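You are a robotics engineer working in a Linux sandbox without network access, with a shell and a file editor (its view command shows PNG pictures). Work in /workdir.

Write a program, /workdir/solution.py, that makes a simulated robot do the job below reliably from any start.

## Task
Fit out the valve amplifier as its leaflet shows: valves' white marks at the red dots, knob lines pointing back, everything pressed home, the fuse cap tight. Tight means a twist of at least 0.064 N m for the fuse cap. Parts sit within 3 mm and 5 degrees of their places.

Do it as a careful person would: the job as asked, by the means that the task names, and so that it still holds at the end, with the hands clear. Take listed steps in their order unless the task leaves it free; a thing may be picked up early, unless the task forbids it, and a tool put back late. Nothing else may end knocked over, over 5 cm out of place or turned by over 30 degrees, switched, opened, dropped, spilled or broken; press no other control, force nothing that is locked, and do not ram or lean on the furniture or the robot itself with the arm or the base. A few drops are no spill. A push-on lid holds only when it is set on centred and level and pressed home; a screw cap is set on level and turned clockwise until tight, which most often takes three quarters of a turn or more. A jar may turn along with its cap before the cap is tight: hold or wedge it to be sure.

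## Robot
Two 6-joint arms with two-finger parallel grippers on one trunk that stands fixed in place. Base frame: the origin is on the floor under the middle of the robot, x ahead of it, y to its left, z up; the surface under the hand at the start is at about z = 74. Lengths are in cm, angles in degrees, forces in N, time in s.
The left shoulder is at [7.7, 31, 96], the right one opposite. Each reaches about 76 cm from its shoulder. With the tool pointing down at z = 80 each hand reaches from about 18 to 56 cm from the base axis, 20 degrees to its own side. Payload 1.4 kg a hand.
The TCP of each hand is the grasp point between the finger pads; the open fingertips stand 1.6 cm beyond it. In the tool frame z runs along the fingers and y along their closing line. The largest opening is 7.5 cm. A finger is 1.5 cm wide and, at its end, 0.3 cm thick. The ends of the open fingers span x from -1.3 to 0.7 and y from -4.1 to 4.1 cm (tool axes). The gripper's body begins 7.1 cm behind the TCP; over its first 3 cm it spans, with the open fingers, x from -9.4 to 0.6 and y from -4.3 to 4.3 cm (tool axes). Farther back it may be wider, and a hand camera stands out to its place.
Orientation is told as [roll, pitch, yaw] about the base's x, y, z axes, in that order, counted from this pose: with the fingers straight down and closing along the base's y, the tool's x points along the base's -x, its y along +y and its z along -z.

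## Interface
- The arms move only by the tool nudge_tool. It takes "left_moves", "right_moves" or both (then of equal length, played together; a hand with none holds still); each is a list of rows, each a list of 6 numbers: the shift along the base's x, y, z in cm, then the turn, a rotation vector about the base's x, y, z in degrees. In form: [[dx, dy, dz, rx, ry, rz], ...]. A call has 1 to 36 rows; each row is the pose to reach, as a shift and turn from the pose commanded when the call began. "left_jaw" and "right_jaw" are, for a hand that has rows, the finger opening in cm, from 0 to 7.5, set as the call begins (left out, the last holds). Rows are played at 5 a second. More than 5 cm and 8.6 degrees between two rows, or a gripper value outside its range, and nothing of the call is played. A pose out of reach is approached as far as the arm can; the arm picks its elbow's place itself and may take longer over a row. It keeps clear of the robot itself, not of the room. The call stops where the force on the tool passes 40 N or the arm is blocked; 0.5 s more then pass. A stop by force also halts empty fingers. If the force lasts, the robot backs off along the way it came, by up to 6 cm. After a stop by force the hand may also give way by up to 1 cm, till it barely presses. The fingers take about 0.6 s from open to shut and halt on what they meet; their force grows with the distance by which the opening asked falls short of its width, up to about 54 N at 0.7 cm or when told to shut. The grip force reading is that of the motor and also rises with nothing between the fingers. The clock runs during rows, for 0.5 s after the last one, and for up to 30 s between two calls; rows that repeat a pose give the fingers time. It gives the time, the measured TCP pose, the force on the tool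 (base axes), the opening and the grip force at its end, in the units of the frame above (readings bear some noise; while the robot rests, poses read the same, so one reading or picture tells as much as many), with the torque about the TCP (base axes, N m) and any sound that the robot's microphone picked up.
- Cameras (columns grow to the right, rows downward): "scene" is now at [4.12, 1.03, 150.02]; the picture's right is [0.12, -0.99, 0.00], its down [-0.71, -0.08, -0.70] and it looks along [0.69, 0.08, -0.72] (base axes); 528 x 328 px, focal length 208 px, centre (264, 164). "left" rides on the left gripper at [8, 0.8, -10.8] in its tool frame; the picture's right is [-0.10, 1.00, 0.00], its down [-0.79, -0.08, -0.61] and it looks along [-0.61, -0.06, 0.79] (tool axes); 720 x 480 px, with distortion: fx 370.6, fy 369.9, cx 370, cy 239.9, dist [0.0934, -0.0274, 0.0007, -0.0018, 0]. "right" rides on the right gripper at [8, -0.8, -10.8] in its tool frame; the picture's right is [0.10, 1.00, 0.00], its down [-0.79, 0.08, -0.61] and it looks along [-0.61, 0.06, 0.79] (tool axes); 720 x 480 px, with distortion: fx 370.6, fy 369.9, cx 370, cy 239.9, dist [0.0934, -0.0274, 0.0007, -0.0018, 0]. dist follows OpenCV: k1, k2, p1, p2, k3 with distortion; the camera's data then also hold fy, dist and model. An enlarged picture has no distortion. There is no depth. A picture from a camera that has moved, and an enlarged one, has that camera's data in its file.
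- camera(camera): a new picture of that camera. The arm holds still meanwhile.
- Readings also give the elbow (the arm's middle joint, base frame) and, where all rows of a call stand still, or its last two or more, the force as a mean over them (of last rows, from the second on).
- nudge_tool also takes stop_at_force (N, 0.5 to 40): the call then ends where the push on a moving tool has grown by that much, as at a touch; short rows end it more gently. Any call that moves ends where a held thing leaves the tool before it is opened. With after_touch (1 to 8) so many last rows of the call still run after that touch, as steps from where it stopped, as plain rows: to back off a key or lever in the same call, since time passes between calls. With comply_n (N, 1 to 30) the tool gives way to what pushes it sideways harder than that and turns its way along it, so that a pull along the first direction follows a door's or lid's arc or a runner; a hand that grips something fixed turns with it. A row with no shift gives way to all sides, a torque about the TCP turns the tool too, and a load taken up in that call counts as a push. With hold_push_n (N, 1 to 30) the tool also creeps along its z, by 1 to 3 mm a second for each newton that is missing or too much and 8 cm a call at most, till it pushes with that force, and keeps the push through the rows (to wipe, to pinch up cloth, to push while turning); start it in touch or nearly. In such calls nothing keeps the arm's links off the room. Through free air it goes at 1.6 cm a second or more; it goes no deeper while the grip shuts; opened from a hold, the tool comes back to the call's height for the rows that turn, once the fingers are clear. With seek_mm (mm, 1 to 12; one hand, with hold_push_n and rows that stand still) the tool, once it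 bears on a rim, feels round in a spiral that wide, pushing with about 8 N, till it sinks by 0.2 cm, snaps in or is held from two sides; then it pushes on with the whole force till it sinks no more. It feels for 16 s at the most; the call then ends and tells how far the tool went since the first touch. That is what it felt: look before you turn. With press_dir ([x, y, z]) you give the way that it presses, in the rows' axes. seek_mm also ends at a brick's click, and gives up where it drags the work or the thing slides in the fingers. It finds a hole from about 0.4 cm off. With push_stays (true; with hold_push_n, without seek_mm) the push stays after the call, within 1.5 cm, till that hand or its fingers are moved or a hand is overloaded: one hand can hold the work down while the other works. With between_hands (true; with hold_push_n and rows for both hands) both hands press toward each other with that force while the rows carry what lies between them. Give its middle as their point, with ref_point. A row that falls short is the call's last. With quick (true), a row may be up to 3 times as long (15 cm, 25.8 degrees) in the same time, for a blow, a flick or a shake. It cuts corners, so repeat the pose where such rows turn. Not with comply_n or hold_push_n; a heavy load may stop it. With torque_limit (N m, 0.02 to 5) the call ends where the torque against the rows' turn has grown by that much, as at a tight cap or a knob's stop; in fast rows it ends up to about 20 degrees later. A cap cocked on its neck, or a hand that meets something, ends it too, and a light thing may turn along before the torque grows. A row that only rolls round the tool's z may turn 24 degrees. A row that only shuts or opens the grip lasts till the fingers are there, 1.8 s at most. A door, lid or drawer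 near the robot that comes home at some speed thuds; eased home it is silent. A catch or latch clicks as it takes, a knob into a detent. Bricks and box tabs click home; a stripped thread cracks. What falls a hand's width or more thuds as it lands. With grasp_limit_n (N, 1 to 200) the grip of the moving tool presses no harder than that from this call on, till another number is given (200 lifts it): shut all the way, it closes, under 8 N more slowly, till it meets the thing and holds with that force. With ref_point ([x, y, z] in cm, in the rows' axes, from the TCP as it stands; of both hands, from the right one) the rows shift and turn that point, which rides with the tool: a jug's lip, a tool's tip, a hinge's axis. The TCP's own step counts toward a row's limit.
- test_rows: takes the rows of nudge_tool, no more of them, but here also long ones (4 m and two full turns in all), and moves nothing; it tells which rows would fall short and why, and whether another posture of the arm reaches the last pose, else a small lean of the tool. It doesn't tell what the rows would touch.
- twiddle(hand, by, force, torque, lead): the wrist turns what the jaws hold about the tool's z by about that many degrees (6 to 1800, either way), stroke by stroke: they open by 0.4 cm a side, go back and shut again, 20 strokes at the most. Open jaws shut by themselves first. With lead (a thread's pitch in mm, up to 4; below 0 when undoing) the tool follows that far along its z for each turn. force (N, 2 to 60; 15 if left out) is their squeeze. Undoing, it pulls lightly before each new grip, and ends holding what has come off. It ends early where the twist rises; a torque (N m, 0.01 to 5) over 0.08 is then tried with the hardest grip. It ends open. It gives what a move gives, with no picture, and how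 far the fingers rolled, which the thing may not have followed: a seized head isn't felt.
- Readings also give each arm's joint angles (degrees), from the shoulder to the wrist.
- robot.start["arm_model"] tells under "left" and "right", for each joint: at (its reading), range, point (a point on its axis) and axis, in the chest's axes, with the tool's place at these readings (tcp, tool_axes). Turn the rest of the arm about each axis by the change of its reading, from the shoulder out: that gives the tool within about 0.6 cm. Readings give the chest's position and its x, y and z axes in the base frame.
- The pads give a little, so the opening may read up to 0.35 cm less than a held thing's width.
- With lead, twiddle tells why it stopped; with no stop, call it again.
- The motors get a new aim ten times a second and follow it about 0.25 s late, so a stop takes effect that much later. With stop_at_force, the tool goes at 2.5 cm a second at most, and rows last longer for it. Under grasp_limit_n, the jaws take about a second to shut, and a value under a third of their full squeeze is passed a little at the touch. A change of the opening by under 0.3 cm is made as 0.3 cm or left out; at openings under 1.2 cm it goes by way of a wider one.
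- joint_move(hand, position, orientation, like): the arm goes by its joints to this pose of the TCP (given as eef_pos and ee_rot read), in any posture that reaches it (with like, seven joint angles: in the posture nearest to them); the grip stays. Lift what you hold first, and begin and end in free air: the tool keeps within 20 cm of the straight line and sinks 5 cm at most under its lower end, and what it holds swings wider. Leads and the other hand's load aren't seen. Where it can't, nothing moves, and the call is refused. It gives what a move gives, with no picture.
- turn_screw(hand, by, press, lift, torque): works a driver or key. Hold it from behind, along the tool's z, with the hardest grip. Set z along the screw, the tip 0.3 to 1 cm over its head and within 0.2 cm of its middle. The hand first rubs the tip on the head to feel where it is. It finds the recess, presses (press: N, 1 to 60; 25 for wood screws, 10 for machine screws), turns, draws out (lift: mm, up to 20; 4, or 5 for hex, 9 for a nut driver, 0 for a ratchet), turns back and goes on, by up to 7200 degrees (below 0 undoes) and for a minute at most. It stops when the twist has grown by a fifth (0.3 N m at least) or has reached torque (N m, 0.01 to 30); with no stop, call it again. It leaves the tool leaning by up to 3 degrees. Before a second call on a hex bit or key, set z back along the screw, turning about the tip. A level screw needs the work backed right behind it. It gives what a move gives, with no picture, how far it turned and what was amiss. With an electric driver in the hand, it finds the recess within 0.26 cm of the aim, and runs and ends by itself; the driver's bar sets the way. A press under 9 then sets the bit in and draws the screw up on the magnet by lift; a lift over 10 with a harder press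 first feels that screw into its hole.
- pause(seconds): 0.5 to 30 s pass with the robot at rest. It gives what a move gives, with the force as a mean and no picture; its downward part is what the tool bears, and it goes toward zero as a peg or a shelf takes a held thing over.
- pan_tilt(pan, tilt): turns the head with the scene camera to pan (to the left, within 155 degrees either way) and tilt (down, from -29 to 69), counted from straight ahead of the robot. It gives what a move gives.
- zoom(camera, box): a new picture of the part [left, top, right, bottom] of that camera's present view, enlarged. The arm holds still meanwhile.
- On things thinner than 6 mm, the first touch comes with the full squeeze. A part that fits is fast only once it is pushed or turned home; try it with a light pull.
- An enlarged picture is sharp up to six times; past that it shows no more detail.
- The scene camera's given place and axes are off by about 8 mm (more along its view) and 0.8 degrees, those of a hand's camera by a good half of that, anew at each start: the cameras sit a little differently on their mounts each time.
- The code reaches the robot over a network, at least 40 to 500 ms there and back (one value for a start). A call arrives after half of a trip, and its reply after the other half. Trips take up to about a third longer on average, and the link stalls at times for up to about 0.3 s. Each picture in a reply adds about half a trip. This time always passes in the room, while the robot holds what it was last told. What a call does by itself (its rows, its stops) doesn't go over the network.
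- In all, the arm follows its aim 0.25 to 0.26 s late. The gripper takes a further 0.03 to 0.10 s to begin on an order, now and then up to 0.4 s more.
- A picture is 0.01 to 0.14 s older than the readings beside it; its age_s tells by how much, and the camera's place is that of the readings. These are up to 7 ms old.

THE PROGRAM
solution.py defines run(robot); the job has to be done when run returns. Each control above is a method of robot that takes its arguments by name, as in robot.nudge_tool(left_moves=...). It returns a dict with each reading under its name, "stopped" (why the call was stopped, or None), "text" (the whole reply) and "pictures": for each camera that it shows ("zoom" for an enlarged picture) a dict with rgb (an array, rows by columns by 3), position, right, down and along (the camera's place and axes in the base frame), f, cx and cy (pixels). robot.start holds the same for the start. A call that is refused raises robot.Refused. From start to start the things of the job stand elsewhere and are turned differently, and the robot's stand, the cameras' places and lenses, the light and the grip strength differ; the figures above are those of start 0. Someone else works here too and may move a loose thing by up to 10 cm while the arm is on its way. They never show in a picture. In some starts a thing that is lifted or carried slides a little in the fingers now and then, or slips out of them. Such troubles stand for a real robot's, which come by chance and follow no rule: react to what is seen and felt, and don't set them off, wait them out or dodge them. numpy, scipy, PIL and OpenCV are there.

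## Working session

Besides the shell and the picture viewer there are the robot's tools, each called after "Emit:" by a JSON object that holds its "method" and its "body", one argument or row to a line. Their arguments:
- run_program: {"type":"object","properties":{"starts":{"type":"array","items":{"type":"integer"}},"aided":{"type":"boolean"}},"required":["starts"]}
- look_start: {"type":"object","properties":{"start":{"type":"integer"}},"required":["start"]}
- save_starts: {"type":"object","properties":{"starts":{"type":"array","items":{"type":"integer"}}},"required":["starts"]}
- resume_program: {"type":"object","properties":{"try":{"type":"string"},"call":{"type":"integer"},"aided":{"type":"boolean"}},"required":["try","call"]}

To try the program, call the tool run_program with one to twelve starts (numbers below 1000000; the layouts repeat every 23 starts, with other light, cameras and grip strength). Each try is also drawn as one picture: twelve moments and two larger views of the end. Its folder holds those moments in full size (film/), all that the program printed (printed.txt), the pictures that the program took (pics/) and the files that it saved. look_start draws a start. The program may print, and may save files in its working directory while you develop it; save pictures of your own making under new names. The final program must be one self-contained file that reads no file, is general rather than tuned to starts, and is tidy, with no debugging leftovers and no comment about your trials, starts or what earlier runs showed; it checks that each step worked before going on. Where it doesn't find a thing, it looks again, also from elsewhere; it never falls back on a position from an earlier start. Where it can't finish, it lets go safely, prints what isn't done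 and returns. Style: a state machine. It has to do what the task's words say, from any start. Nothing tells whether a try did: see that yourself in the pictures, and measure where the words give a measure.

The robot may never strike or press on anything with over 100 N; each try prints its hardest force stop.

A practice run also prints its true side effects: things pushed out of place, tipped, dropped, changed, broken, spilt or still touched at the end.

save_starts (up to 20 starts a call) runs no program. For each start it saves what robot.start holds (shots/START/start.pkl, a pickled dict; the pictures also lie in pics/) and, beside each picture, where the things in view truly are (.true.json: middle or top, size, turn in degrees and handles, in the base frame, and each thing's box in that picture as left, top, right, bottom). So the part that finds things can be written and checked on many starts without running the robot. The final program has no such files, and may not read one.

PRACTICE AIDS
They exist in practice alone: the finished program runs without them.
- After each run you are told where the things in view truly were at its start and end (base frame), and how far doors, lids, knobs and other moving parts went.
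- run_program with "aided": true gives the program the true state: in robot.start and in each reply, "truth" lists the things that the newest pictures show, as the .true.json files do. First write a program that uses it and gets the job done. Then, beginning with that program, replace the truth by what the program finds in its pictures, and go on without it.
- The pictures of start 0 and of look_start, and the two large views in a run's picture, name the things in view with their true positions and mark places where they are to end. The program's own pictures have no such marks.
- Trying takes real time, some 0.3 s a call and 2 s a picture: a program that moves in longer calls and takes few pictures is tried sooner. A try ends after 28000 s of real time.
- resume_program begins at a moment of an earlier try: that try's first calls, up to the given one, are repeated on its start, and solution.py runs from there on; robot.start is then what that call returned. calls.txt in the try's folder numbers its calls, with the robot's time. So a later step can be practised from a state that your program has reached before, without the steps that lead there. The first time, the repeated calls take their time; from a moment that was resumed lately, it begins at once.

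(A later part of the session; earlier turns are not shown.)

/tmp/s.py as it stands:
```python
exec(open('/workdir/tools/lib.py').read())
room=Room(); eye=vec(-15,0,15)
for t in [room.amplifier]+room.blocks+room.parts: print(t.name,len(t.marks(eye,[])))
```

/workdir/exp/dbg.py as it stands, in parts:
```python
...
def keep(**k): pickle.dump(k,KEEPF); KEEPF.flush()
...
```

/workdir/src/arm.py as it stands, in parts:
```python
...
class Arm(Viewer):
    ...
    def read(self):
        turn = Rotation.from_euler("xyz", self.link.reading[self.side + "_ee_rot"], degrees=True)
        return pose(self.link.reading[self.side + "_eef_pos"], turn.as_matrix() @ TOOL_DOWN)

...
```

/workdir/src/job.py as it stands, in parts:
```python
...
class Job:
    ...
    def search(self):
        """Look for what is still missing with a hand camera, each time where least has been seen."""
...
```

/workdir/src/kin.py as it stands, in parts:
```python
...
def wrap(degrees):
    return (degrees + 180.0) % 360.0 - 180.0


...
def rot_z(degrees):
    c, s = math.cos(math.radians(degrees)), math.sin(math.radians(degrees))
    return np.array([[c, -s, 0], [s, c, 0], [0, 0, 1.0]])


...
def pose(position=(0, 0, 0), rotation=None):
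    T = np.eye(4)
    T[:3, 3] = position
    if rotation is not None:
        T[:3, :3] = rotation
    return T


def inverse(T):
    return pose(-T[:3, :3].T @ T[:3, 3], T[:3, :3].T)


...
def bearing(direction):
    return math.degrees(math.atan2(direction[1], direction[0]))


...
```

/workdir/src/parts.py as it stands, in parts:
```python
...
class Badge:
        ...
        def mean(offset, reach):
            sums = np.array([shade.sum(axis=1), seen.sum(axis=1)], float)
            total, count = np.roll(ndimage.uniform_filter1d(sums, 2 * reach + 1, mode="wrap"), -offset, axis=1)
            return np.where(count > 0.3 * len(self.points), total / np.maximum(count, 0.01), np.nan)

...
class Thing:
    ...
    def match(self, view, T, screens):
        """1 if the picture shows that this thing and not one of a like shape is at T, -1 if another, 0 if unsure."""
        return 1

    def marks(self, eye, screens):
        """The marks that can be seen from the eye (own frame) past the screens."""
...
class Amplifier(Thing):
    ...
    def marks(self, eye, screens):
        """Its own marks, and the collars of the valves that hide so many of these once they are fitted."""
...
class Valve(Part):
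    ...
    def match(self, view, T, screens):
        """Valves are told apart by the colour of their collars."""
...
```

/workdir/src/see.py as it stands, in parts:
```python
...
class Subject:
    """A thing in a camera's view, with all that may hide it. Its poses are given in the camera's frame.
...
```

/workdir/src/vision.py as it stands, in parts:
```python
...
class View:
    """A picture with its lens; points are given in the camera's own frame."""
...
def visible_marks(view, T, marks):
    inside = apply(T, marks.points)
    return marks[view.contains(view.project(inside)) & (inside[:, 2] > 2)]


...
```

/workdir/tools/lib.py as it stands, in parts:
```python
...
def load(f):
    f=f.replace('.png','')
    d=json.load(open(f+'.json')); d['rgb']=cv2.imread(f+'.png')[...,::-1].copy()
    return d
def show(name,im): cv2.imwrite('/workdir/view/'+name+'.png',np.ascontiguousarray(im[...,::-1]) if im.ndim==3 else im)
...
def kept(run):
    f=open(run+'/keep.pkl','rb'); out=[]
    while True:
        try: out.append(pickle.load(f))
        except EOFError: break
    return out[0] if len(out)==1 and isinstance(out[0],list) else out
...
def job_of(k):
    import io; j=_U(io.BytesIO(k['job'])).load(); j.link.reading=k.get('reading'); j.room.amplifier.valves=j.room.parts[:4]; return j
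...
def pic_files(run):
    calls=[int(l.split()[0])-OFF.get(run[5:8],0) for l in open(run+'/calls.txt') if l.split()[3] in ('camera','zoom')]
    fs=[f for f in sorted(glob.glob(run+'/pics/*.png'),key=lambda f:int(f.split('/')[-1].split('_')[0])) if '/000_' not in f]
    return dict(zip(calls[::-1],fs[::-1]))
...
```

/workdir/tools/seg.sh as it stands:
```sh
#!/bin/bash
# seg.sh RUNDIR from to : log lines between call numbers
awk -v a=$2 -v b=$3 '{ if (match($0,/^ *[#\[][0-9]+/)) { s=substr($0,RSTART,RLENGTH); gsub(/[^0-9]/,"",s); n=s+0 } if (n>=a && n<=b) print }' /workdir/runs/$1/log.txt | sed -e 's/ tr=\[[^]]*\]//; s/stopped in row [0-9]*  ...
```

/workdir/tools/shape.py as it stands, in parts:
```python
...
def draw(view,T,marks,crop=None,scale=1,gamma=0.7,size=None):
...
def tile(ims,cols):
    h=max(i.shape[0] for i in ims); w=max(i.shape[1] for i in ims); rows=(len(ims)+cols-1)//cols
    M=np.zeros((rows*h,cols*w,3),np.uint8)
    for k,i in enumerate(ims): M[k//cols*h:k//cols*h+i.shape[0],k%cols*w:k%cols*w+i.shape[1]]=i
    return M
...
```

```bash
cd /workdir && cmp solution.py bak/final_061.py && echo same; W=200 tools/seg.sh 065_start77702 192 262 | cut -c1-190
```

```text
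same
 #192 nudge1 p=[ 38.05 -21.44 83.33] Fz=1 Mz=0.01 o=4.2/0.1 T(39.4, -22.9, 79.0)/26/0 
 #193 nudge1 p=[ 37.76 -21.16 83.01] Fz=1 Mz=0.0 o=4.2/0.0 T(39.4, -22.9, 79.0)/26/0 
 #194 sight driver 0.73/370 dtool=[-0.06 0.03 -0. 0.12 0.1 -0.09] at=[ 40.34 -22.5 75.99] 24 d=[ 0.05 -0.03 -0.01 0.33] T(39.4, -22.9, 79.0)/26/0 0.3s
 #195 nudge13 p=[ 40.24 -22.42 80.78] Fz=0 Mz=0.04 o=4.2/0.1 T(39.4, -22.9, 79.0)/26/0 
 #196 nudge1 p=[ 40.4 -22.47 80.95] Fz=1 Mz=-0.01 o=4.2/0.0 T(39.4, -22.9, 79.0)/26/0 
 #197 sight driver 0.65/378 dtool=[-0.13 -0.03 -0.1 0.06 0.19 -0.17] at=[ 40.34 -22.49 75.99] 24 d=[-0. 0.01 -0. 0.06] T(39.4, -22.9, 79.0)/26/0 0.3s
[197] grasp driver 
 #198 nudge8 p=[ 40.3 -22.5 80.83] Fz=1 Mz=0.01 o=2.72/37.8 T(39.4, -23.0, 79.0)/26/1 
[198] lift driver 
 #199 nudge9 off=[-14.31 -33.48 -3.19 0.72 0.2 24.17] Fz=-2 Mz=0.03 o=2.7/37.6 T(39.2, -22.7, 80.6)/26/2 
 #200 nudge4 off=[-14.41 -33.65 -0.25 0.39 0.02 24.26] Fz=-1 Mz=-0.02 o=2.7/38.2 T(39.3, -22.7, 83.5)/26/1 
[200] carry driver 
 #201 nudge17 off=[-0.53 0.25 4.27 0.54 0.96 0.3 ] Fz=1 Mz=-0.01 o=2.7/37.9 T(53.5, 11.2, 88.5)/2/2 
 #202 sight amplifier 0.70/424 dtool=[ 0.23 0.02 0.22 -0.13 -0.32 -0.17] off=[-0.28 0.25 4.49 0.41 0.64 0.14] 0.7s
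 #203 held driver 0.75/0 dheld=[-0.01 0.13 0.01 0.96 -0.54 4.75] off=[-0.29 0.38 4.5 1.4 0.08 4.88]
[203] align driver 
 #204 nudge4 off=[-0.3 0.17 1.58 0.32 0.99 0. ] Fz=0 Mz=0.01 o=2.7/37.6 T(53.5, 11.0, 85.6)/-3/1 
 #205 nudge1 off=[ 0.17 -0.07 1.9 -0.2 0.02 -0.16] Fz=2 Mz=-0.01 o=2.7/37.5 T(54.0, 10.8, 85.9)/-3/0 
 #206 nudge1 off=[ 0.06 0.06 1.81 0.04 0.19 -0.17] Fz=-1 Mz=-0.01 o=2.7/37.6 T(53.9, 10.9, 85.8)/-3/0 
 #207 nudge1 off=[ 0.02 -0.01 1.84 -0.14 0.28 -0.1 ] Fz=0 Mz=-0.02 o=2.7/37.8 T(53.9, 10.9, 85.8)/-3/1 
 #208 sight amplifier 0.74/448 dtool=[0.05 0.03 0.04 0.22 0.03 0.15] off=[0.06 0.03 1.88 0.08 0.31 0.05] 0.5s
 #209 held driver 0.66/0 dheld=[ 0.02 -0.03 -0.01 0.02 -0.01 2.71] off=[0.08 0.01 1.87 0.11 0.29 2.76]
[209] insert driver 
 #210 nudge6 off=[0.02 0.04 1.12 0.15 0.94 2.74] Fz=1 Mz=0.03 o=2.7/37.9 T(53.9, 10.8, 85.2)/-3/1 
 #211 nudge4 off=[-0.29 0.17 0.68 0.69 0.9 0.9 ] Fz=13 Mz=0.19 o=2.7/37.7 T(53.8, 10.8, 85.2)/-5/0 
 #212 height 1.25 read 0.68 at 14.0 N T(53.8, 10.8, 85.2)/-5/0
 #213 nudge8 off=[ 0.03 -0.04 1.2 0.05 0.05 0.68] Fz=1 Mz=0.0 o=2.7/37.7 T(53.8, 10.8, 85.2)/-5/0 
 #214 nudge2 off=[ 0.05 -0.07 1.22 0.05 0.05 0.68] Fz=-0 Mz=-0.01 o=2.7/38.0 T(53.8, 10.8, 85.2)/-5/0 
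[214] back_off driver 
 #215 nudge7 off=[ 0.16 -0.07 1.96 -0.2 -0.68 0.62] Fz=-2 Mz=0.0 o=2.7/38.0 T(53.9, 10.8, 85.8)/-5/0 
[215] align driver 
 #216 nudge1 off=[-0.13 0.05 2.08 -0.02 0.27 -0.04] Fz=-1 Mz=0.05 o=2.7/37.2 T(53.6, 10.9, 86.0)/-6/1 
 #217 nudge1 off=[-0.02 0.03 2.19 -0.12 0.06 0.01] Fz=-1 Mz=0.03 o=2.7/37.6 T(53.7, 10.8, 86.1)/-6/0 
 #218 nudge1 off=[ 0.08 0.05 2.16 -0.1 -0.15 0.05] Fz=1 Mz=-0.01 o=2.7/37.7 T(53.8, 10.9, 86.2)/-6/0 
 #219 sight amplifier 0.76/441 dtool=[-0.03 -0.09 0.06 -0.05 0.01 -0.11] off=[ 0.05 -0.04 2.22 -0.15 -0.15 -0.06] 0.1s
 #220 held driver 0.76/0 dheld=[-0.05 0.04 0.02 -0.1 0.29 -0.53] off=[-0. 0. 2.24 -0.25 0.14 -0.59]
 #221 nudge1 off=[ 0.06 0.04 1.86 -0.18 0.41 -0.43] Fz=1 Mz=-0.01 o=2.7/37.2 T(53.9, 10.9, 85.8)/-6/0 
 #222 nudge1 off=[-0.1 0.02 1.75 -0.2 0.83 -0.19] Fz=2 Mz=-0.02 o=2.7/37.7 T(53.8, 10.9, 85.7)/-6/1 
 #223 nudge1 off=[-0.1 -0.03 1.76 -0.17 0.78 -0.32] Fz=0 Mz=-0.04 o=2.7/37.8 T(53.8, 10.9, 85.7)/-6/1 
 #224 sight amplifier 0.75/446 dtool=[ 0.01 0.05 -0. 0.05 -0.04 0.03] off=[-0.08 0.02 1.75 -0.12 0.74 -0.29] 0.1s
[224] insert driver 
 #225 nudge6 off=[-0.06 0. 1.24 -0.16 0.96 -0.51] Fz=0 Mz=0.0 o=2.7/37.7 T(53.9, 10.9, 85.2)/-6/1 
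 #226 nudge4 off=[-0.46 -0.06 0.74 -0.13 0.81 0.04] Fz=13 Mz=0.11 o=2.7/37.8 T(53.8, 10.9, 85.2)/-5/1 
 #227 height 1.28 read 0.74 at 14.0 N T(53.8, 10.9, 85.2)/-5/1
 #228 nudge7 off=[-0.08 -0.11 1.27 -0.66 -0.03 -0. ] Fz=1 Mz=0.02 o=2.7/37.8 T(53.8, 10.9, 85.2)/-5/1 
 #229 nudge2 off=[-0.05 -0.03 1.28 -0.66 -0.04 -0. ] Fz=1 Mz=0.07 o=2.7/37.6 T(53.8, 10.9, 85.2)/-5/1 
[229] back_off driver 
 #230 nudge7 off=[ 0.05 -0.1 1.99 -0.87 -0.81 0.01] Fz=-2 Mz=-0.03 o=2.7/37.3 T(53.8, 10.8, 85.8)/-6/1 
[230] align driver 
 #231 nudge1 off=[ 0.09 -0.06 2.08 -0.06 0.33 0.08] Fz=1 Mz=0.02 o=2.7/37.5 T(54.0, 11.0, 86.0)/-5/0 
 #232 nudge1 off=[ 0.15 -0.03 2.1 0.13 0.01 -0.06] Fz=-1 Mz=0.01 o=2.7/37.4 T(54.0, 11.0, 86.0)/-5/0 
 #233 nudge1 off=[ 0.2 -0.06 2.14 0.11 -0.15 -0.11] Fz=0 Mz=-0.01 o=2.7/37.9 T(54.1, 11.0, 86.1)/-5/0 
 #234 sight amplifier 0.73/440 dtool=[ 0.08 0.13 0.01 0. -0.02 0.24] off=[ 0.28 0.07 2.15 0.12 -0.17 0.13] 0.5s
 #235 held driver 0.71/0 dheld=[ 0.06 -0.08 -0.03 -0.08 -0.22 1. ] off=[ 0.34 -0.01 2.13 0.04 -0.39 1.13]
 #236 nudge1 off=[ 0.3 -0. 2.13 0.08 -0.49 0.69] Fz=0 Mz=0.06 o=2.7/37.6 T(54.0, 10.9, 86.0)/-6/0 
 #237 nudge1 off=[ 0.31 -0.05 2.13 0.06 -0.7 0.22] Fz=1 Mz=0.0 o=2.7/37.5 T(54.0, 10.9, 86.0)/-6/0 
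 #238 nudge1 off=[ 0.06 -0.02 2.01 0.13 -0.28 -0.17] Fz=0 Mz=0.04 o=2.7/37.6 T(53.8, 10.9, 85.9)/-7/0 
 #239 sight amplifier 0.75/448 dtool=[-0.02 0. -0.02 0.02 0.05 -0.02] off=[ 0.03 -0.02 1.99 0.15 -0.23 -0.19] 0.1s
 #240 nudge1 off=[ 0.24 0. 2.03 0.25 -0.54 0.19] Fz=1 Mz=0.0 o=2.7/38.0 T(54.0, 11.0, 86.0)/-6/0 
 #241 nudge1 off=[ 0.22 -0.03 2.04 0.11 -0.48 0.34] Fz=-0 Mz=-0.04 o=2.7/37.5 T(54.0, 10.9, 86.0)/-6/0 
 #242 sight amplifier 0.78/440 dtool=[ 0. 0.01 0.02 -0. -0. -0.05] off=[ 0.22 -0.02 2.05 0.1 -0.48 0.29] 0.1s
[242] insert driver 
 #243 nudge7 off=[ 0.01 -0.03 1.24 0.02 0.58 0.12] Fz=2 Mz=0.01 o=2.7/38.3 T(53.8, 10.8, 85.2)/-7/1 
 #244 nudge4 off=[-0.28 0.14 0.74 0.44 1.05 0.38] Fz=13 Mz=0.08 o=2.7/37.1 T(53.8, 10.8, 85.2)/-7/0 
 #245 height 1.26 read 0.74 at 14.0 N T(53.8, 10.8, 85.2)/-7/0
 #246 nudge7 off=[ 0.06 -0.01 1.22 -0.14 0.1 0.31] Fz=1 Mz=0.05 o=2.7/37.4 T(53.8, 10.8, 85.2)/-7/0 
 #247 nudge2 off=[ 0.08 0. 1.25 -0.14 0.1 0.31] Fz=-0 Mz=0.02 o=2.7/38.1 T(53.8, 10.8, 85.2)/-7/0 
[247] back_off driver 
 #248 nudge7 off=[ 0.26 -0.1 2.08 -0.38 -0.84 0.28] Fz=-2 Mz=-0.03 o=2.7/37.1 T(54.0, 10.8, 85.9)/-7/1 
[248] align driver 
 #249 nudge1 off=[-0.28 0.13 1.98 0.04 0.52 0. ] Fz=-3 Mz=0.01 o=2.7/37.6 T(53.5, 10.9, 85.9)/-7/1 
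 #250 nudge1 off=[-0.13 0.06 2.03 0.06 0.1 -0.23] Fz=-2 Mz=0.0 o=2.7/37.0 T(53.6, 10.9, 85.9)/-7/1 
 #251 sight amplifier 0.75/444 dtool=[-0.05 -0.07 -0.05 -0. 0.05 -0.12] off=[-0.18 -0.01 1.98 0.06 0.15 -0.36] 0.5s
 #252 held driver 0.73/0 dheld=[-0.1 0.13 0.06 -0.34 0.21 -1.24] off=[-0.28 0.11 2.04 -0.28 0.36 -1.6 ]
 #253 nudge1 off=[ 0.27 0.08 2.36 -0.92 -0.37 -0.28] Fz=0 Mz=-0.07 o=2.7/37.2 T(54.1, 10.8, 86.2)/-6/1 
 #254 nudge1 off=[ 0.02 0.12 2.15 -0.77 0.31 -0.4 ] Fz=0 Mz=0.04 o=2.7/37.5 T(53.9, 10.8, 86.1)/-6/1 
 #255 nudge1 off=[-0.25 0.03 1.71 -0.66 1.04 -0.5 ] Fz=-0 Mz=0.03 o=2.7/37.6 T(53.7, 10.9, 85.7)/-6/1 
 #256 sight amplifier 0.73/443 dtool=[ 0.04 0.02 0.05 -0. -0.08 0.04] off=[-0.2 0.05 1.75 -0.66 0.96 -0.46] 0.5s
 #257 nudge1 off=[-0.13 0.19 1.73 -0.63 0.91 -0.28] Fz=0 Mz=0.06 o=2.7/37.3 T(53.7, 10.9, 85.6)/-6/1 
 #258 nudge1 off=[-0.1 0.14 1.82 -0.68 0.8 -0.3 ] Fz=-1 Mz=0.04 o=2.7/37.6 T(53.8, 10.9, 85.7)/-6/1 
 #259 nudge1 off=[-0.21 -0.04 1.86 -1.27 0.95 -0.73] Fz=-1 Mz=0.0 o=2.7/37.8 T(53.7, 10.7, 85.7)/-6/2 
 #260 sight amplifier 0.71/438 dtool=[-0.02 -0.05 -0.02 0.01 0.03 -0.07] off=[-0.24 -0.09 1.84 -1.26 0.98 -0.79] 0.5s
 #261 nudge1 off=[-0.09 0.06 1.83 -0.89 0.62 -0.49] Fz=-1 Mz=-0.02 o=2.7/37.8 T(53.8, 10.9, 85.7)/-6/1 
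 #262 sight amplifier 0.77/445 dtool=[ 0. -0.02 -0.02 -0.02 0.01 0.01] off=[-0.09 0.03 1.81 -0.91 0.63 -0.47] 0.1s
[262] insert driver 
```

```bash
cd /workdir; cat > tools/vyaw.py <<'EOF'
import re,glob,sys,collections,numpy as np
rows=[]
for pat in sys.argv[1:]:
  for d in sorted(glob.glob(f'/workdir/runs/{pat}_start*')):
    try: L=open(d+'/log.txt').read().split('\n')
    except OSError: continue
    st=int(d.split('start')[1]); amp={10:45,13:45,18:45,11:-45,14:-45,21:-45}.get(st%23,0)
    part=plan=None; prior=None; done=set()
    for i,l in enumerate(L):
        m=re.match(r"\[\d+\] (\w+) (rectifier|output R|output L|driver) t=.*?(\('(\w+)', ([-\d.]+), ([-\d.]+), ([-\d.]+))?",l)
        if l.startswith('['):
            w=l.split()
            if w[1]=='approach':
                k=re.search(r"\('(\w+)', ([-\d.]+), ([-\d.]+), ([-\d.]+)",l); plan=(k[1],float(k[2]),float(k[4]))
            if m and m[1] in('carry','insert') :
                k=re.search(r"off=\[([^\]]*)\].*T\([^)]*\)/([-\d.]+)/",L[i+1])
                if k:
                    e=float(k[1].split()[-1])-((float(k[2])-amp+180)%360-180)
                    if m[1]=='carry': prior=e
                    elif m[2] not in done:
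                        done.add(m[2]); n=sum(1 for x in L if x.startswith('[') and f'back_off {m[2]}' in x)
                        rows.append((m[2],plan[0],plan[1],plan[2],prior,e,n,d[-15:]))
G=collections.defaultdict(list)
for r in rows: G[(r[0],r[1],r[3])].append(r)
for k in sorted(G):
    a=np.array([(r[4],r[5],r[6]) for r in G[k]],float)
    print(k,len(a),'prior %.1f±%.1f  held %.1f±%.1f max %.1f  misses %d'%(a[:,0].mean(),a[:,0].std(),a[:,1].mean(),a[:,1].std(),abs(a[:,1]).max(),a[:,2].sum()))
print([(r[0],r[3],round(r[5],1),r[6],r[7]) for r in rows if r[6] or abs(r[5])>3.5])
EOF
python3 tools/vyaw.py 050 051 052 053 054 055 057 065
```

```text
('driver', 'left', -50.0) 10 prior 1.6±2.8  held 0.6±2.2 max 5.7  misses 6
('driver', 'left', -30.0) 4 prior -1.1±0.4  held -0.4±0.2 max 0.7  misses 0
('driver', 'right', -10.0) 4 prior -0.5±0.3  held -0.0±0.1 max 0.1  misses 0
('driver', 'right', 0.0) 4 prior -0.6±0.3  held -0.0±0.1 max 0.2  misses 0
('driver', 'right', 10.0) 39 prior 0.1±1.0  held 0.1±0.5 max 1.1  misses 2
('output L', 'left', -10.0) 5 prior 0.0±0.5  held -0.2±0.2 max 0.6  misses 1
('output L', 'left', 0.0) 6 prior 0.0±0.4  held 0.0±0.2 max 0.3  misses 0
('output L', 'right', 0.0) 44 prior -0.3±0.3  held -0.1±0.3 max 0.8  misses 0
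('output L', 'right', 50.0) 7 prior -1.3±1.8  held -0.6±0.4 max 1.0  misses 0
('output R', 'left', -20.0) 6 prior -1.1±0.7  held -0.1±0.4 max 0.9  misses 0
('output R', 'left', -10.0) 5 prior -1.1±1.5  held 0.0±0.1 max 0.3  misses 0
('output R', 'right', -10.0) 8 prior -2.1±2.2  held 0.0±0.2 max 0.4  misses 0
('output R', 'right', 0.0) 40 prior -0.7±0.4  held 0.1±0.2 max 0.5  misses 0
('output R', 'right', 30.0) 3 prior 0.5±0.5  held -0.4±0.4 max 0.9  misses 0
('rectifier', 'left', -20.0) 4 prior 0.0±0.5  held 0.1±0.1 max 0.1  misses 0
('rectifier', 'left', -10.0) 3 prior 0.0±0.4  held 0.2±0.2 max 0.4  misses 0
('rectifier', 'left', 0.0) 4 prior -0.2±0.7  held 0.2±0.2 max 0.6  misses 0
('rectifier', 'right', 10.0) 11 prior -0.5±0.4  held 0.0±0.2 max 0.5  misses 3
('rectifier', 'right', 20.0) 40 prior -0.5±1.0  held -0.0±0.2 max 0.9  misses 4
[('rectifier', 20.0, 0.1, 1, 'ns/050_start116'), ('rectifier', 20.0, 0.2, 1, 'ns/052_start123'), ('rectifier', 20.0, -0.1, 1, 'ns/053_start130'), ('rectifier', 10.0, 0.1, 1, 'ns/053_start152'), ('rectifier', 20.0, 0.1, 1, 'ns/054_start143'), ('output L', -10.0, 0.1, 1, 'ns/057_start174'), ('rectifier', 10.0, -0.1, 1, 'ns/057_start175'), ('rectifier', 10.0, 0.1, 1, 'ns/057_start198'), ('driver', 10.0, 0.3, 2, '065_start333341'), ('driver', -50.0, 5.7, 6, '/065_start77702')]
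```

```bash
cd /workdir && sed -n 135,320p src/vision.py; cat tools/fit.py
```

```text
# ------------------------------------------------- fitting models to pictures

class Marks:
    """Points of a model: on edges (with their tangents) or the middles of small dark spots."""

    def __init__(self, points=(), tangents=(), spot=0.0):
        self.points = np.array(points, float).reshape(-1, 3)
        self.tangents = np.broadcast_to(np.array(tangents, float).reshape(-1, 3), self.points.shape)
        self.spot = np.broadcast_to(np.array(spot, float), len(self.points))

    def __add__(self, other):
        return Marks(np.r_[self.points, other.points], np.r_[self.tangents, other.tangents],
                     np.r_[self.spot, other.spot])

    def __getitem__(self, keep):
        return Marks(self.points[keep], self.tangents[keep], self.spot[keep])

    def __len__(self):
        return len(self.points)

    def moved(self, T):
        return Marks(apply(T, self.points), self.tangents @ T[:3, :3].T, self.spot)


def line_marks(start, end, spacing):
    start, end = vec(*start), vec(*end)
    count = max(1, int(np.linalg.norm(end - start) / spacing))
    return Marks(start + (end - start) * (np.arange(count)[:, None] + 0.5) / count, unit(end - start))


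def ring_marks(radius, height, spacing):
    angle = np.linspace(0, 2 * np.pi, max(12, int(2 * np.pi * radius / spacing)), endpoint=False)
    c, s = np.cos(angle), np.sin(angle)
    return Marks(np.c_[radius * c, radius * s, 0 * c + height], np.c_[-s, c, 0 * c])


def flank_marks(lower, upper, eye, spacing):
    """The two outline edges of the cone between two (radius, height) corners."""
    (r1, z1), (r2, z2) = lower, upper
    cosine = (r1 + (r2 - r1) / (z2 - z1) * (eye[2] - z1)) / max(math.hypot(eye[0], eye[1]), 1e-6)
    marks = Marks()
    if abs(cosine) < 0.97:
        for side in (-1, 1):
            a = math.atan2(eye[1], eye[0]) + side * math.acos(cosine)
            c, s = math.cos(a), math.sin(a)
            marks += line_marks((r1 * c, r1 * s, z1), (r2 * c, r2 * s, z2), spacing)
    return marks


def dome_marks(radius, base, top, eye):
    """The outline of a dome, half an ellipsoid, that rises from the height base to top."""
    size, centre = vec(radius, radius, top - base), vec(0, 0, base)
    toward = (eye - centre) / size
    far = toward @ toward
    side = unit(np.cross(UP, toward))
    up, angle = unit(np.cross(toward, side)), np.linspace(0.1, np.pi - 0.1, 24)[:, None]
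    points = toward / far + math.sqrt(max(1 - 1 / far, 0)) * (np.cos(angle) * side + np.sin(angle) * up)
    return Marks(centre + size * points, unit(size * (np.cos(angle) * up - np.sin(angle) * side)))


def normals_of(view, T, marks):
    """Pixels of the marks, their normals in the picture and the pixels to a cm there."""
    inside = apply(T, marks.points)
    pixels = view.project(inside)
    along = unit(view.project(apply(T, marks.points + 0.01 * marks.tangents)) - pixels + 1e-9)
    return pixels, along[:, ::-1] * (1, -1), view.focal[0] / inside[:, 2]


def find_edges(view, T, marks, reach):
    """For each mark the nearest strong edge across it: pixel, normal and weight."""
    pixels, normals, scale = normals_of(view, T, marks)
    span = max(1.5, reach * float(np.median(scale)))
    step = max(0.5, span / 12)
    half = int(span / step) + 6
    across = np.arange(-half, half + 1) * step
    aside = np.linspace(-1, 1, 5) * float(np.clip(0.04 * np.median(scale), 1.2, 4))
    grid = (pixels[:, None, None] + normals[:, None, None] * across[:, None, None]
            + (normals[:, ::-1] * (1, -1))[:, None, None] * aside[:, None])
    profile = view.sample(grid).mean(axis=2)
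    blur = max(0.9 / step, 1.0)
    slope = np.linalg.norm(ndimage.gaussian_filter1d(profile, blur, axis=1, order=1), axis=-1) * blur
    level = ndimage.gaussian_filter1d(profile.mean(axis=-1), 2 * blur, axis=1)
    strength = slope / (0.012 * level + 0.7)
    peak = (slope >= np.roll(slope, 1, 1)) & (slope > np.roll(slope, -1, 1)) & (np.abs(across) <= span)
    merit = peak * strength / (strength + 4) * np.exp(-(across / span) ** 2)
    row, best = np.arange(len(pixels)), np.clip(merit.argmax(axis=1), 1, len(across) - 2)
    a, b, c = (slope[row, best + k] for k in (-1, 0, 1))
    offset = across[best] + step * np.clip(0.5 * (a - c) / np.minimum(a - 2 * b + c, -1e-6), -1, 1)
    weight = np.clip((strength[row, best] - 1.0) / 2.5, 0, 1) * peak[row, best]
    return pixels + normals * offset[:, None], normals, weight


def find_spots(view, T, marks, reach):
    """For each mark the middle of the nearest dark spot in its level plane: pixel and weight."""
    found, weight = np.zeros((len(marks), 2)), np.zeros(len(marks))
    for size in np.unique(marks.spot):
        which = marks.spot == size
        step = size / 3
        half = int((reach + 2.5 * size) / step)
        axis = np.arange(-half, half + 1) * step
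        grid = np.stack(np.meshgrid(axis, axis, [0.0], indexing="ij"), axis=-1)[:, :, 0]
        shade = view.sample(view.project(apply(T, marks.points[which, None, None] + grid)))[..., 1]
        wide = ndimage.gaussian_filter(shade, (0, 4.5, 4.5), mode="nearest")
        dark = 1 - ndimage.gaussian_filter(shade, (0, 2, 2), mode="nearest") / (wide + 1)
        far = np.linalg.norm(grid, axis=-1)
        peak = (dark == ndimage.maximum_filter(dark, (1, 3, 3))) & (far <= reach + step)
        merit = peak * np.clip(dark, 0, 0.1) * np.exp(-(far / (reach + step)) ** 2)
        row = np.arange(which.sum())
        i, j = np.clip(np.unravel_index(merit.reshape(len(row), -1).argmax(axis=1), far.shape), 1, 2 * half - 1)
        middle = dark[row, i, j]
        point, roundness = marks.points[which] + grid[i, j], []
        for k, (a, c) in enumerate(((dark[row, i - 1, j], dark[row, i + 1, j]),
                                    (dark[row, i, j - 1], dark[row, i, j + 1]))):
            curve = np.minimum(a - 2 * middle + c, -1e-6)
            point[:, k] += step * np.clip(0.5 * (a - c) / curve, -1, 1)
            roundness.append(-curve)
        found[which] = view.project(apply(T, point))
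        weight[which] = (np.clip((middle - 0.015) / 0.03, 0, 1) * peak[row, i, j]
                         * (np.minimum(*roundness) > 0.15 * np.maximum(*roundness)))
    return found, weight


class Fit:
    """A model's pose in the camera's frame, the share of its marks that were met, and its covariance."""

    def __init__(self, T, support, count, covariance):
        self.T, self.support, self.count, self.covariance = T, support, count, covariance
        self.merit = support * math.sqrt(count)


def variances(*sigmas):
    return np.diag(np.square(sigmas))


def nudged(T, step):
    return T @ pose(step[:3], rot(step[3:]))


def own_step(T, start):
    """The step, in the model's own axes, that leads from start to T."""
    d = inverse(start) @ T
    return np.r_[d[:3, 3], rotvec(d[:3, :3])]


def pixel_slopes(view, T, points):
    base = view.project(apply(T, points))
    return base, np.stack([(view.project(apply(nudged(T, e * 0.01), points)) - base) / 0.01 for e in np.eye(6)], -1)


def visible_marks(view, T, marks):
    inside = apply(T, marks.points)
    return marks[view.contains(view.project(inside)) & (inside[:, 2] > 2)]


def refine(view, marks_for, T, prior, spread, reaches):
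    """Move the model onto the picture's edges and spots, searching ever less far."""
    stiffness = np.linalg.inv(spread)
    support, total, normal = 0.0, 0, stiffness
    for reach in reaches:
        marks, pairs = visible_marks(view, T, marks_for(T)), []
        edges, spots = marks[marks.spot == 0], marks[marks.spot > 0]
        total = len(edges) + 4 * len(spots)
        if total < 8:
            return Fit(T, 0.0, total, spread)
        if len(edges):
            pairs.append((edges.points, *find_edges(view, T, edges, reach), 1.0))
        if len(spots):
            found, weight = find_spots(view, T, spots, reach)
            pairs += [(spots.points, found, np.tile(axis, (len(spots), 1)), weight, 2.0) for axis in np.eye(2)]
        for _ in range(3):
            normal, pull, support = stiffness.copy(), -stiffness @ own_step(T, prior), 0.0
            for points, found, across, weight, worth in pairs:
                pixels, slopes = pixel_slopes(view, T, points)
                miss = ((found - pixels) * across).sum(axis=1)
                J = np.einsum("nk,nkp->np", across, slopes)
                noise = np.maximum(0.35 * reach * view.focal[0] / apply(T, points)[:, 2], 0.6)
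                agree = weight / (1 + (miss / noise) ** 2) ** 2
                w = worth * agree / noise ** 2 / 2
                normal += J.T @ (J * w[:, None])
                pull += J.T @ (w * miss)
                support += worth * (np.minimum(2 * weight, 1) * (np.abs(miss) < 1.5 * noise)).sum()
            T = nudged(T, np.linalg.solve(normal, pull))
    return Fit(T, support / total, total, np.linalg.inv(normal))


def evidence_maps(view, blur):
exec(open('/workdir/tools/lib.py').read())
# usage: fit.py run n... : draws the kept fits whose last picture is call n (green fit; exp=1: expected pose)
run=find_run(sys.argv[1]); ims=[]; want=[int(a) for a in sys.argv[2:] if a.isdigit()]; names=[a for a in sys.argv[2:] if not a.isdigit()]
for k in kept(run):
    if 'ns' in k and (k['ns'][-1] in want or not want) and (not names or any(n in k['name'] for n in names)) and k['count']>0:
        j=job_of(k); arm=j.arms[k['side']=='right']; thing=[t for t in [j.room.amplifier]+j.room.parts+j.room.blocks if t.name==k['name']][0]
        T=inverse(arm.camera)@thing.place if 'exp' in os.environ else k['T']
        v=views_of(run,k)[-1]; m=Subject(thing,T,arm,j.room).marks(T)
        im=draw(v,T,visible_marks(v,T,m),crop=int(os.environ.get('crop',45)),size=(440,360)); cv2.putText(im,'%d %s %.2f'%(k['ns'][-1],k['name'],k['support']),(3,12),0,.45,(255,255,0),1); ims.append(im)
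show('a',tile(ims[:16],min(len(ims),3 if len(ims)<10 else 4)))
```

```bash
cd /workdir && cat tools/lib.py | head -50; cat >> tools/vyaw.py <<'EOF'
print([(round(r[4],1),round(r[5],1),r[7][-12:]) for r in rows if abs(r[3])>=50 and r[0]=='driver'])
EOF
python3 tools/vyaw.py 050 051 052 053 054 055 057 065 | tail -1; grep -n "held driver" runs/065_start77702/log.txt | cut -c1-150
```

```text
import sys,json,glob,pickle,os,time
from scipy import optimize
os.chdir('/workdir')
for f in ('kin','vision','model','parts','arm','plan','see','find','job'): exec(compile(open('src/%s.py'%f).read(),'src/%s.py'%f,'exec'))
exec(open('exp/aid.py').read())
np.set_printoptions(precision=2,suppress=True,linewidth=200)
class FakeRobot:
    def __init__(s,n): s.start=pickle.load(open('shots/%d/start.pkl'%n,'rb'))
def all_truth(n):
    out={}
    for m in (n,n+23):
        for f in glob.glob('shots/%d/pics/*.true.json'%m):
            d=json.load(open(f))
            for t in (d if isinstance(d,list) else d.get('things',d)): out[(t['name'],tuple(t['centre']))]=t
    return list(out.values())
def load(f):
    f=f.replace('.png','')
    d=json.load(open(f+'.json')); d['rgb']=cv2.imread(f+'.png')[...,::-1].copy()
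    return d
def show(name,im): cv2.imwrite('/workdir/view/'+name+'.png',np.ascontiguousarray(im[...,::-1]) if im.ndim==3 else im)
s_=open('tools/shape.py').read(); exec(s_[s_.index('def draw'):])
def kept(run):
    f=open(run+'/keep.pkl','rb'); out=[]
    while True:
        try: out.append(pickle.load(f))
        except EOFError: break
    return out[0] if len(out)==1 and isinstance(out[0],list) else out
class _U(pickle.Unpickler):
    def persistent_load(s,n): return globals()[n]
def job_of(k):
    import io; j=_U(io.BytesIO(k['job'])).load(); j.link.reading=k.get('reading'); j.room.amplifier.valves=j.room.parts[:4]; return j
def views_of(run,k):
    f=pic_files(run); return [View(load(f[n])) for n in k['ns']]
def view_of(run,k):
    return View(load(pic_files(run)[k['n']]))
OFF={'021':113}
def pic_files(run):
    calls=[int(l.split()[0])-OFF.get(run[5:8],0) for l in open(run+'/calls.txt') if l.split()[3] in ('camera','zoom')]
    fs=[f for f in sorted(glob.glob(run+'/pics/*.png'),key=lambda f:int(f.split('/')[-1].split('_')[0])) if '/000_' not in f]
    return dict(zip(calls[::-1],fs[::-1]))
def run_truth(run):
    out={}
    for k in kept(run):
        for t in k.get('truth') or []: out[(t['name'],tuple(t['centre']))]=t
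    return list(out.values())
def find_run(s):
    a=s.split(':'); return sorted(glob.glob('runs/%s_start%s'%(a[0],a[1] if len(a)>1 else '*')))[0]
def fresh(j):
    for p,f in zip(j.room.parts,parts_in_order()):
        k={a:getattr(p,a) for a in ('place','fitted')}; p.__dict__.clear(); p.__dict__.update(f.__dict__); p.__dict__.update(k)
[(5.4, 2.8, '051_start125'), (7.8, -0.2, '051_start128'), (2.1, 1.0, '052_start123'), (0.2, 0.4, '053_start148'), (1.1, -1.9, '053_start151'), (-0.5, 1.2, '055_start146'), (0.2, -1.3, '057_start174'), (2.1, -1.5, '057_start194'), (-0.7, 0.2, '057_start197'), (-1.7, 5.7, '5_start77702')]
273:  #203 held driver 0.75/0 dheld=[-0.01  0.13  0.01  0.96 -0.54  4.75] off=[-0.29  0.38  4.5   1.4   0.08  4.88]
280:  #209 held driver 0.66/0 dheld=[ 0.02 -0.03 -0.01  0.02 -0.01  2.71] off=[0.08 0.01 1.87 0.11 0.29 2.76]
294:  #220 held driver 0.76/0 dheld=[-0.05  0.04  0.02 -0.1   0.29 -0.53] off=[-0.    0.    2.24 -0.25  0.14 -0.59]
312:  #235 held driver 0.71/0 dheld=[ 0.06 -0.08 -0.03 -0.08 -0.22  1.  ] off=[ 0.34 -0.01  2.13  0.04 -0.39  1.13]
332:  #252 held driver 0.73/0 dheld=[-0.1   0.13  0.06 -0.34  0.21 -1.24] off=[-0.28  0.11  2.04 -0.28  0.36 -1.6 ]
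356:  #273 held driver 0.72/0 dheld=[ 0.08 -0.12 -0.04 -0.08 -0.03  0.13] off=[0.21 0.02 1.91 0.27 0.23 0.28]
377:  #291 held driver 0.72/0 dheld=[-0.1   0.09  0.03  0.21  0.6  -0.13] off=[ 0.34 -0.18  2.16 -0.04  0.18 -0.41]
411:  #320 held driver 0.76/0 dheld=[ 0.03 -0.05 -0.02  0.14  0.12 -3.99] off=[-0.42  0.38  4.43  0.39  0.84 -3.26]
416:  #324 held driver 0.76/0 dheld=[-0.04  0.07  0.03  0.08 -0.12 -2.02] off=[ 0.06  0.13  1.97  0.54  0.05 -1.82]
```

```bash
cd /workdir && cat > tools/vy.py <<'EOF'
exec(open('/workdir/tools/lib.py').read())
import re
def cases(pats,only=None):
    for pat in pats:
        for run in sorted(glob.glob(f'runs/{pat}_start*')):
            if not os.path.exists(run+'/keep.pkl'): continue
            L=open(run+'/log.txt').read().split('\n'); st=int(run.split('start')[1]); amp={10:45,13:45,18:45,11:-45,14:-45,21:-45}.get(st%23,0)
            if only and not any(re.search(only,l) for l in L): continue
            K=kept(run); F=pic_files(run)
            for k in K:
                if k['kind']=='held' and k['name'] in('rectifier','output R','output L','driver'):
                    i=[i for i,l in enumerate(L) if l.startswith(f"  #{k['ns'][0]} held")][0]
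                    m=[re.search(r"off=\[([^\]]*)\].*T\([^)]*\)/([-\d.]+)/",l) for l in L[i-4:i]]; m=[x for x in m if x]
                    if not m: continue
                    est=float(re.search(r"off=\[([^\]]*)\]",L[i])[1].split()[-1])
                    yield run,k,F[k['ns'][0]],est-((float(m[-1][2])-amp+180)%360-180)
if __name__=='__main__':
    C=list(cases(['05[1-7]','065'],r"approach driver.*'left', \d+, -50"))
    C=[c for c in C if c[1]['name']=='driver']; pickle.dump(C,open('/tmp/vy.pkl','wb'))
    for run,k,f,e in C:
        eye=inverse(k['T'])[:3,3]; print(run[5:],k['ns'],'err %.1f'%e,'eye bearing %.0f'%wrap(bearing(eye)-180),'s %.2f'%k['support'])
EOF
python3 tools/vy.py; cat > /tmp/d.py <<'EOF'
exec(open('/workdir/tools/lib.py').read())
C=pickle.load(open('/tmp/vy.pkl','rb')); ims=[]
for run,k,f,e in C:
    if '77702' in run and k['ns'][0] in (209,220,324):
        j=job_of(k); arm=j.arms[0]; v=View(load(f)); T=k['T']; th=j.room.parts[3]
        for TT in (T,T@pose(rotation=rot_z(-e))):
            m=Subject(th,TT,arm,j.room).marks(TT); m=visible_marks(v,TT,m); m=m[m.points[:,2]<2.3]
            ims.append(draw(v,TT,m,crop=15,size=(400,440)))
show('a',tile(ims,3) if 0 else np.vstack([np.hstack(ims[0::2]),np.hstack(ims[1::2])]))
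EOF
python3 /tmp/d.py
```

```text
051_start125 [218] err 4.1 eye bearing -57 s 0.74
051_start125 [223] err 2.9 eye bearing -55 s 0.75
051_start125 [233] err 0.4 eye bearing -53 s 0.87
051_start128 [216] err 3.9 eye bearing -51 s 0.69
051_start128 [221] err 0.2 eye bearing -46 s 0.84
052_start123 [198] err 0.8 eye bearing -54 s 0.82
052_start123 [204] err 0.2 eye bearing -54 s 0.83
053_start148 [320] err 2.6 eye bearing -56 s 0.87
053_start148 [323] err 0.4 eye bearing -54 s 0.81
053_start148 [336] err 0.1 eye bearing -54 s 0.83
053_start151 [197] err -1.4 eye bearing -53 s 0.84
053_start151 [203] err -1.3 eye bearing -53 s 0.89
053_start151 [217] err -1.6 eye bearing -52 s 0.85
055_start146 [187] err -0.4 eye bearing -52 s 0.80
055_start146 [193] err 0.6 eye bearing -53 s 0.82
055_start146 [211] err 0.5 eye bearing -52 s 0.85
055_start146 [217] err -0.2 eye bearing -52 s 0.86
057_start174 [322] err -0.7 eye bearing -53 s 0.83
057_start174 [328] err -1.5 eye bearing -51 s 0.82
057_start174 [342] err -0.4 eye bearing -52 s 0.79
057_start194 [229] err 1.2 eye bearing -55 s 0.80
057_start194 [234] err -1.2 eye bearing -52 s 0.85
057_start197 [219] err -1.8 eye bearing -54 s 0.80
057_start197 [223] err 0.2 eye bearing -56 s 0.85
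065_start77702 [203] err 2.9 eye bearing -61 s 0.75
065_start77702 [209] err 5.8 eye bearing -63 s 0.66
065_start77702 [220] err 5.4 eye bearing -63 s 0.76
065_start77702 [235] err 6.1 eye bearing -64 s 0.71
065_start77702 [252] err 5.4 eye bearing -63 s 0.73
065_start77702 [273] err 6.3 eye bearing -63 s 0.72
065_start77702 [291] err 5.6 eye bearing -63 s 0.72
065_start77702 [320] err 2.7 eye bearing -59 s 0.76
065_start77702 [324] err 0.2 eye bearing -57 s 0.76Traceback (most recent call last):
  File "/tmp/d.py", line 9, in <module>
    show('a',tile(ims,3) if 0 else np.vstack([np.hstack(ims[0::2]),np.hstack(ims[1::2])]))
                                   ~~~~~~~~~^^^^^^^^^^^^^^^^^^^^^^^^^^^^^^^^^^^^^^^^^^^^^
    return _nx.concatenate(arrs, 0, dtype=dtype, casting=casting)
           ~~~~~~~~~~~~~~~^^^^^^^^^^^^^^^^^^^^^^^^^^^^^^^^^^^^^^^
ValueError: all the input array dimensions except for the concatenation axis must match exactly, but along dimension 1, the array at index 0 has size 1019 and the array at index 1 has size 1017
```

View /workdir/view/a.png

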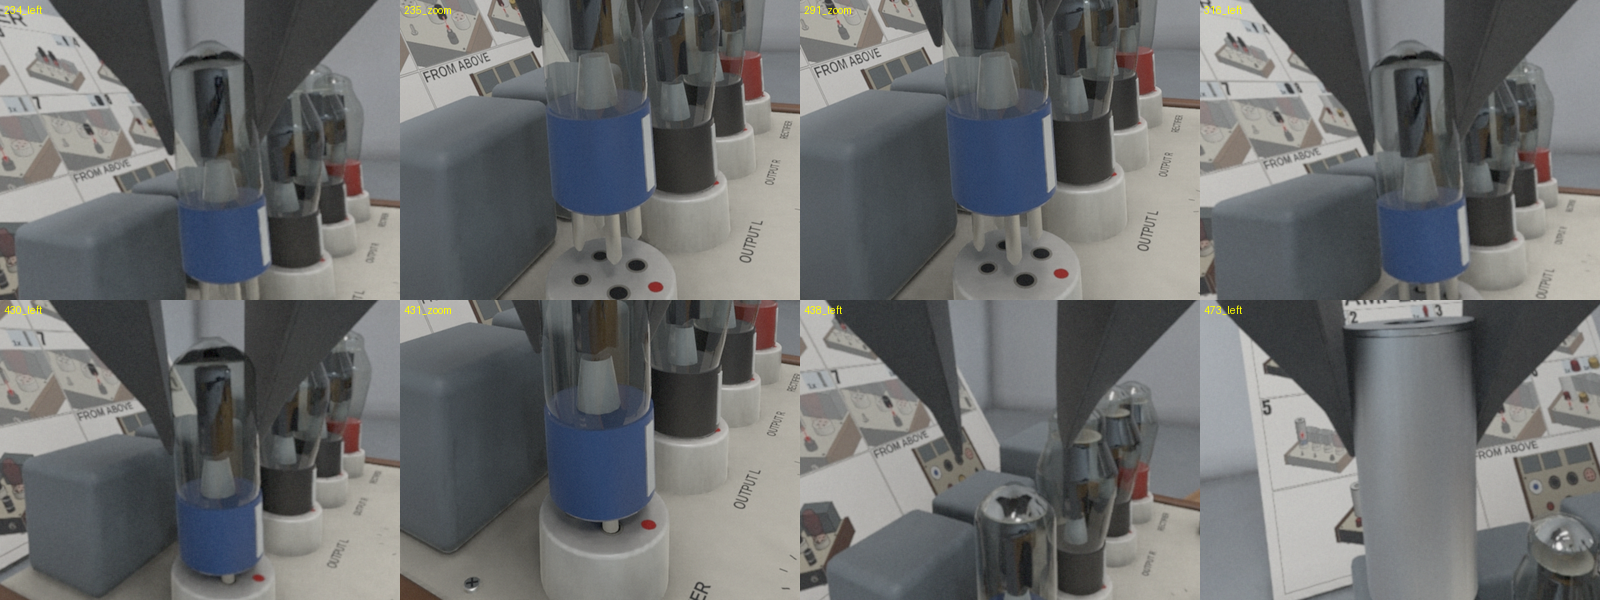

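```bash
cd /workdir && sed -i 's/ims.append(draw(v,TT,m,crop=15,size=(400,440)))/ims.append(cv2.resize(draw(v,TT,m,crop=15,size=(400,440)),(400,440)))/' /tmp/d.py && python3 /tmp/d.py && echo ok
```

```text
ok
```

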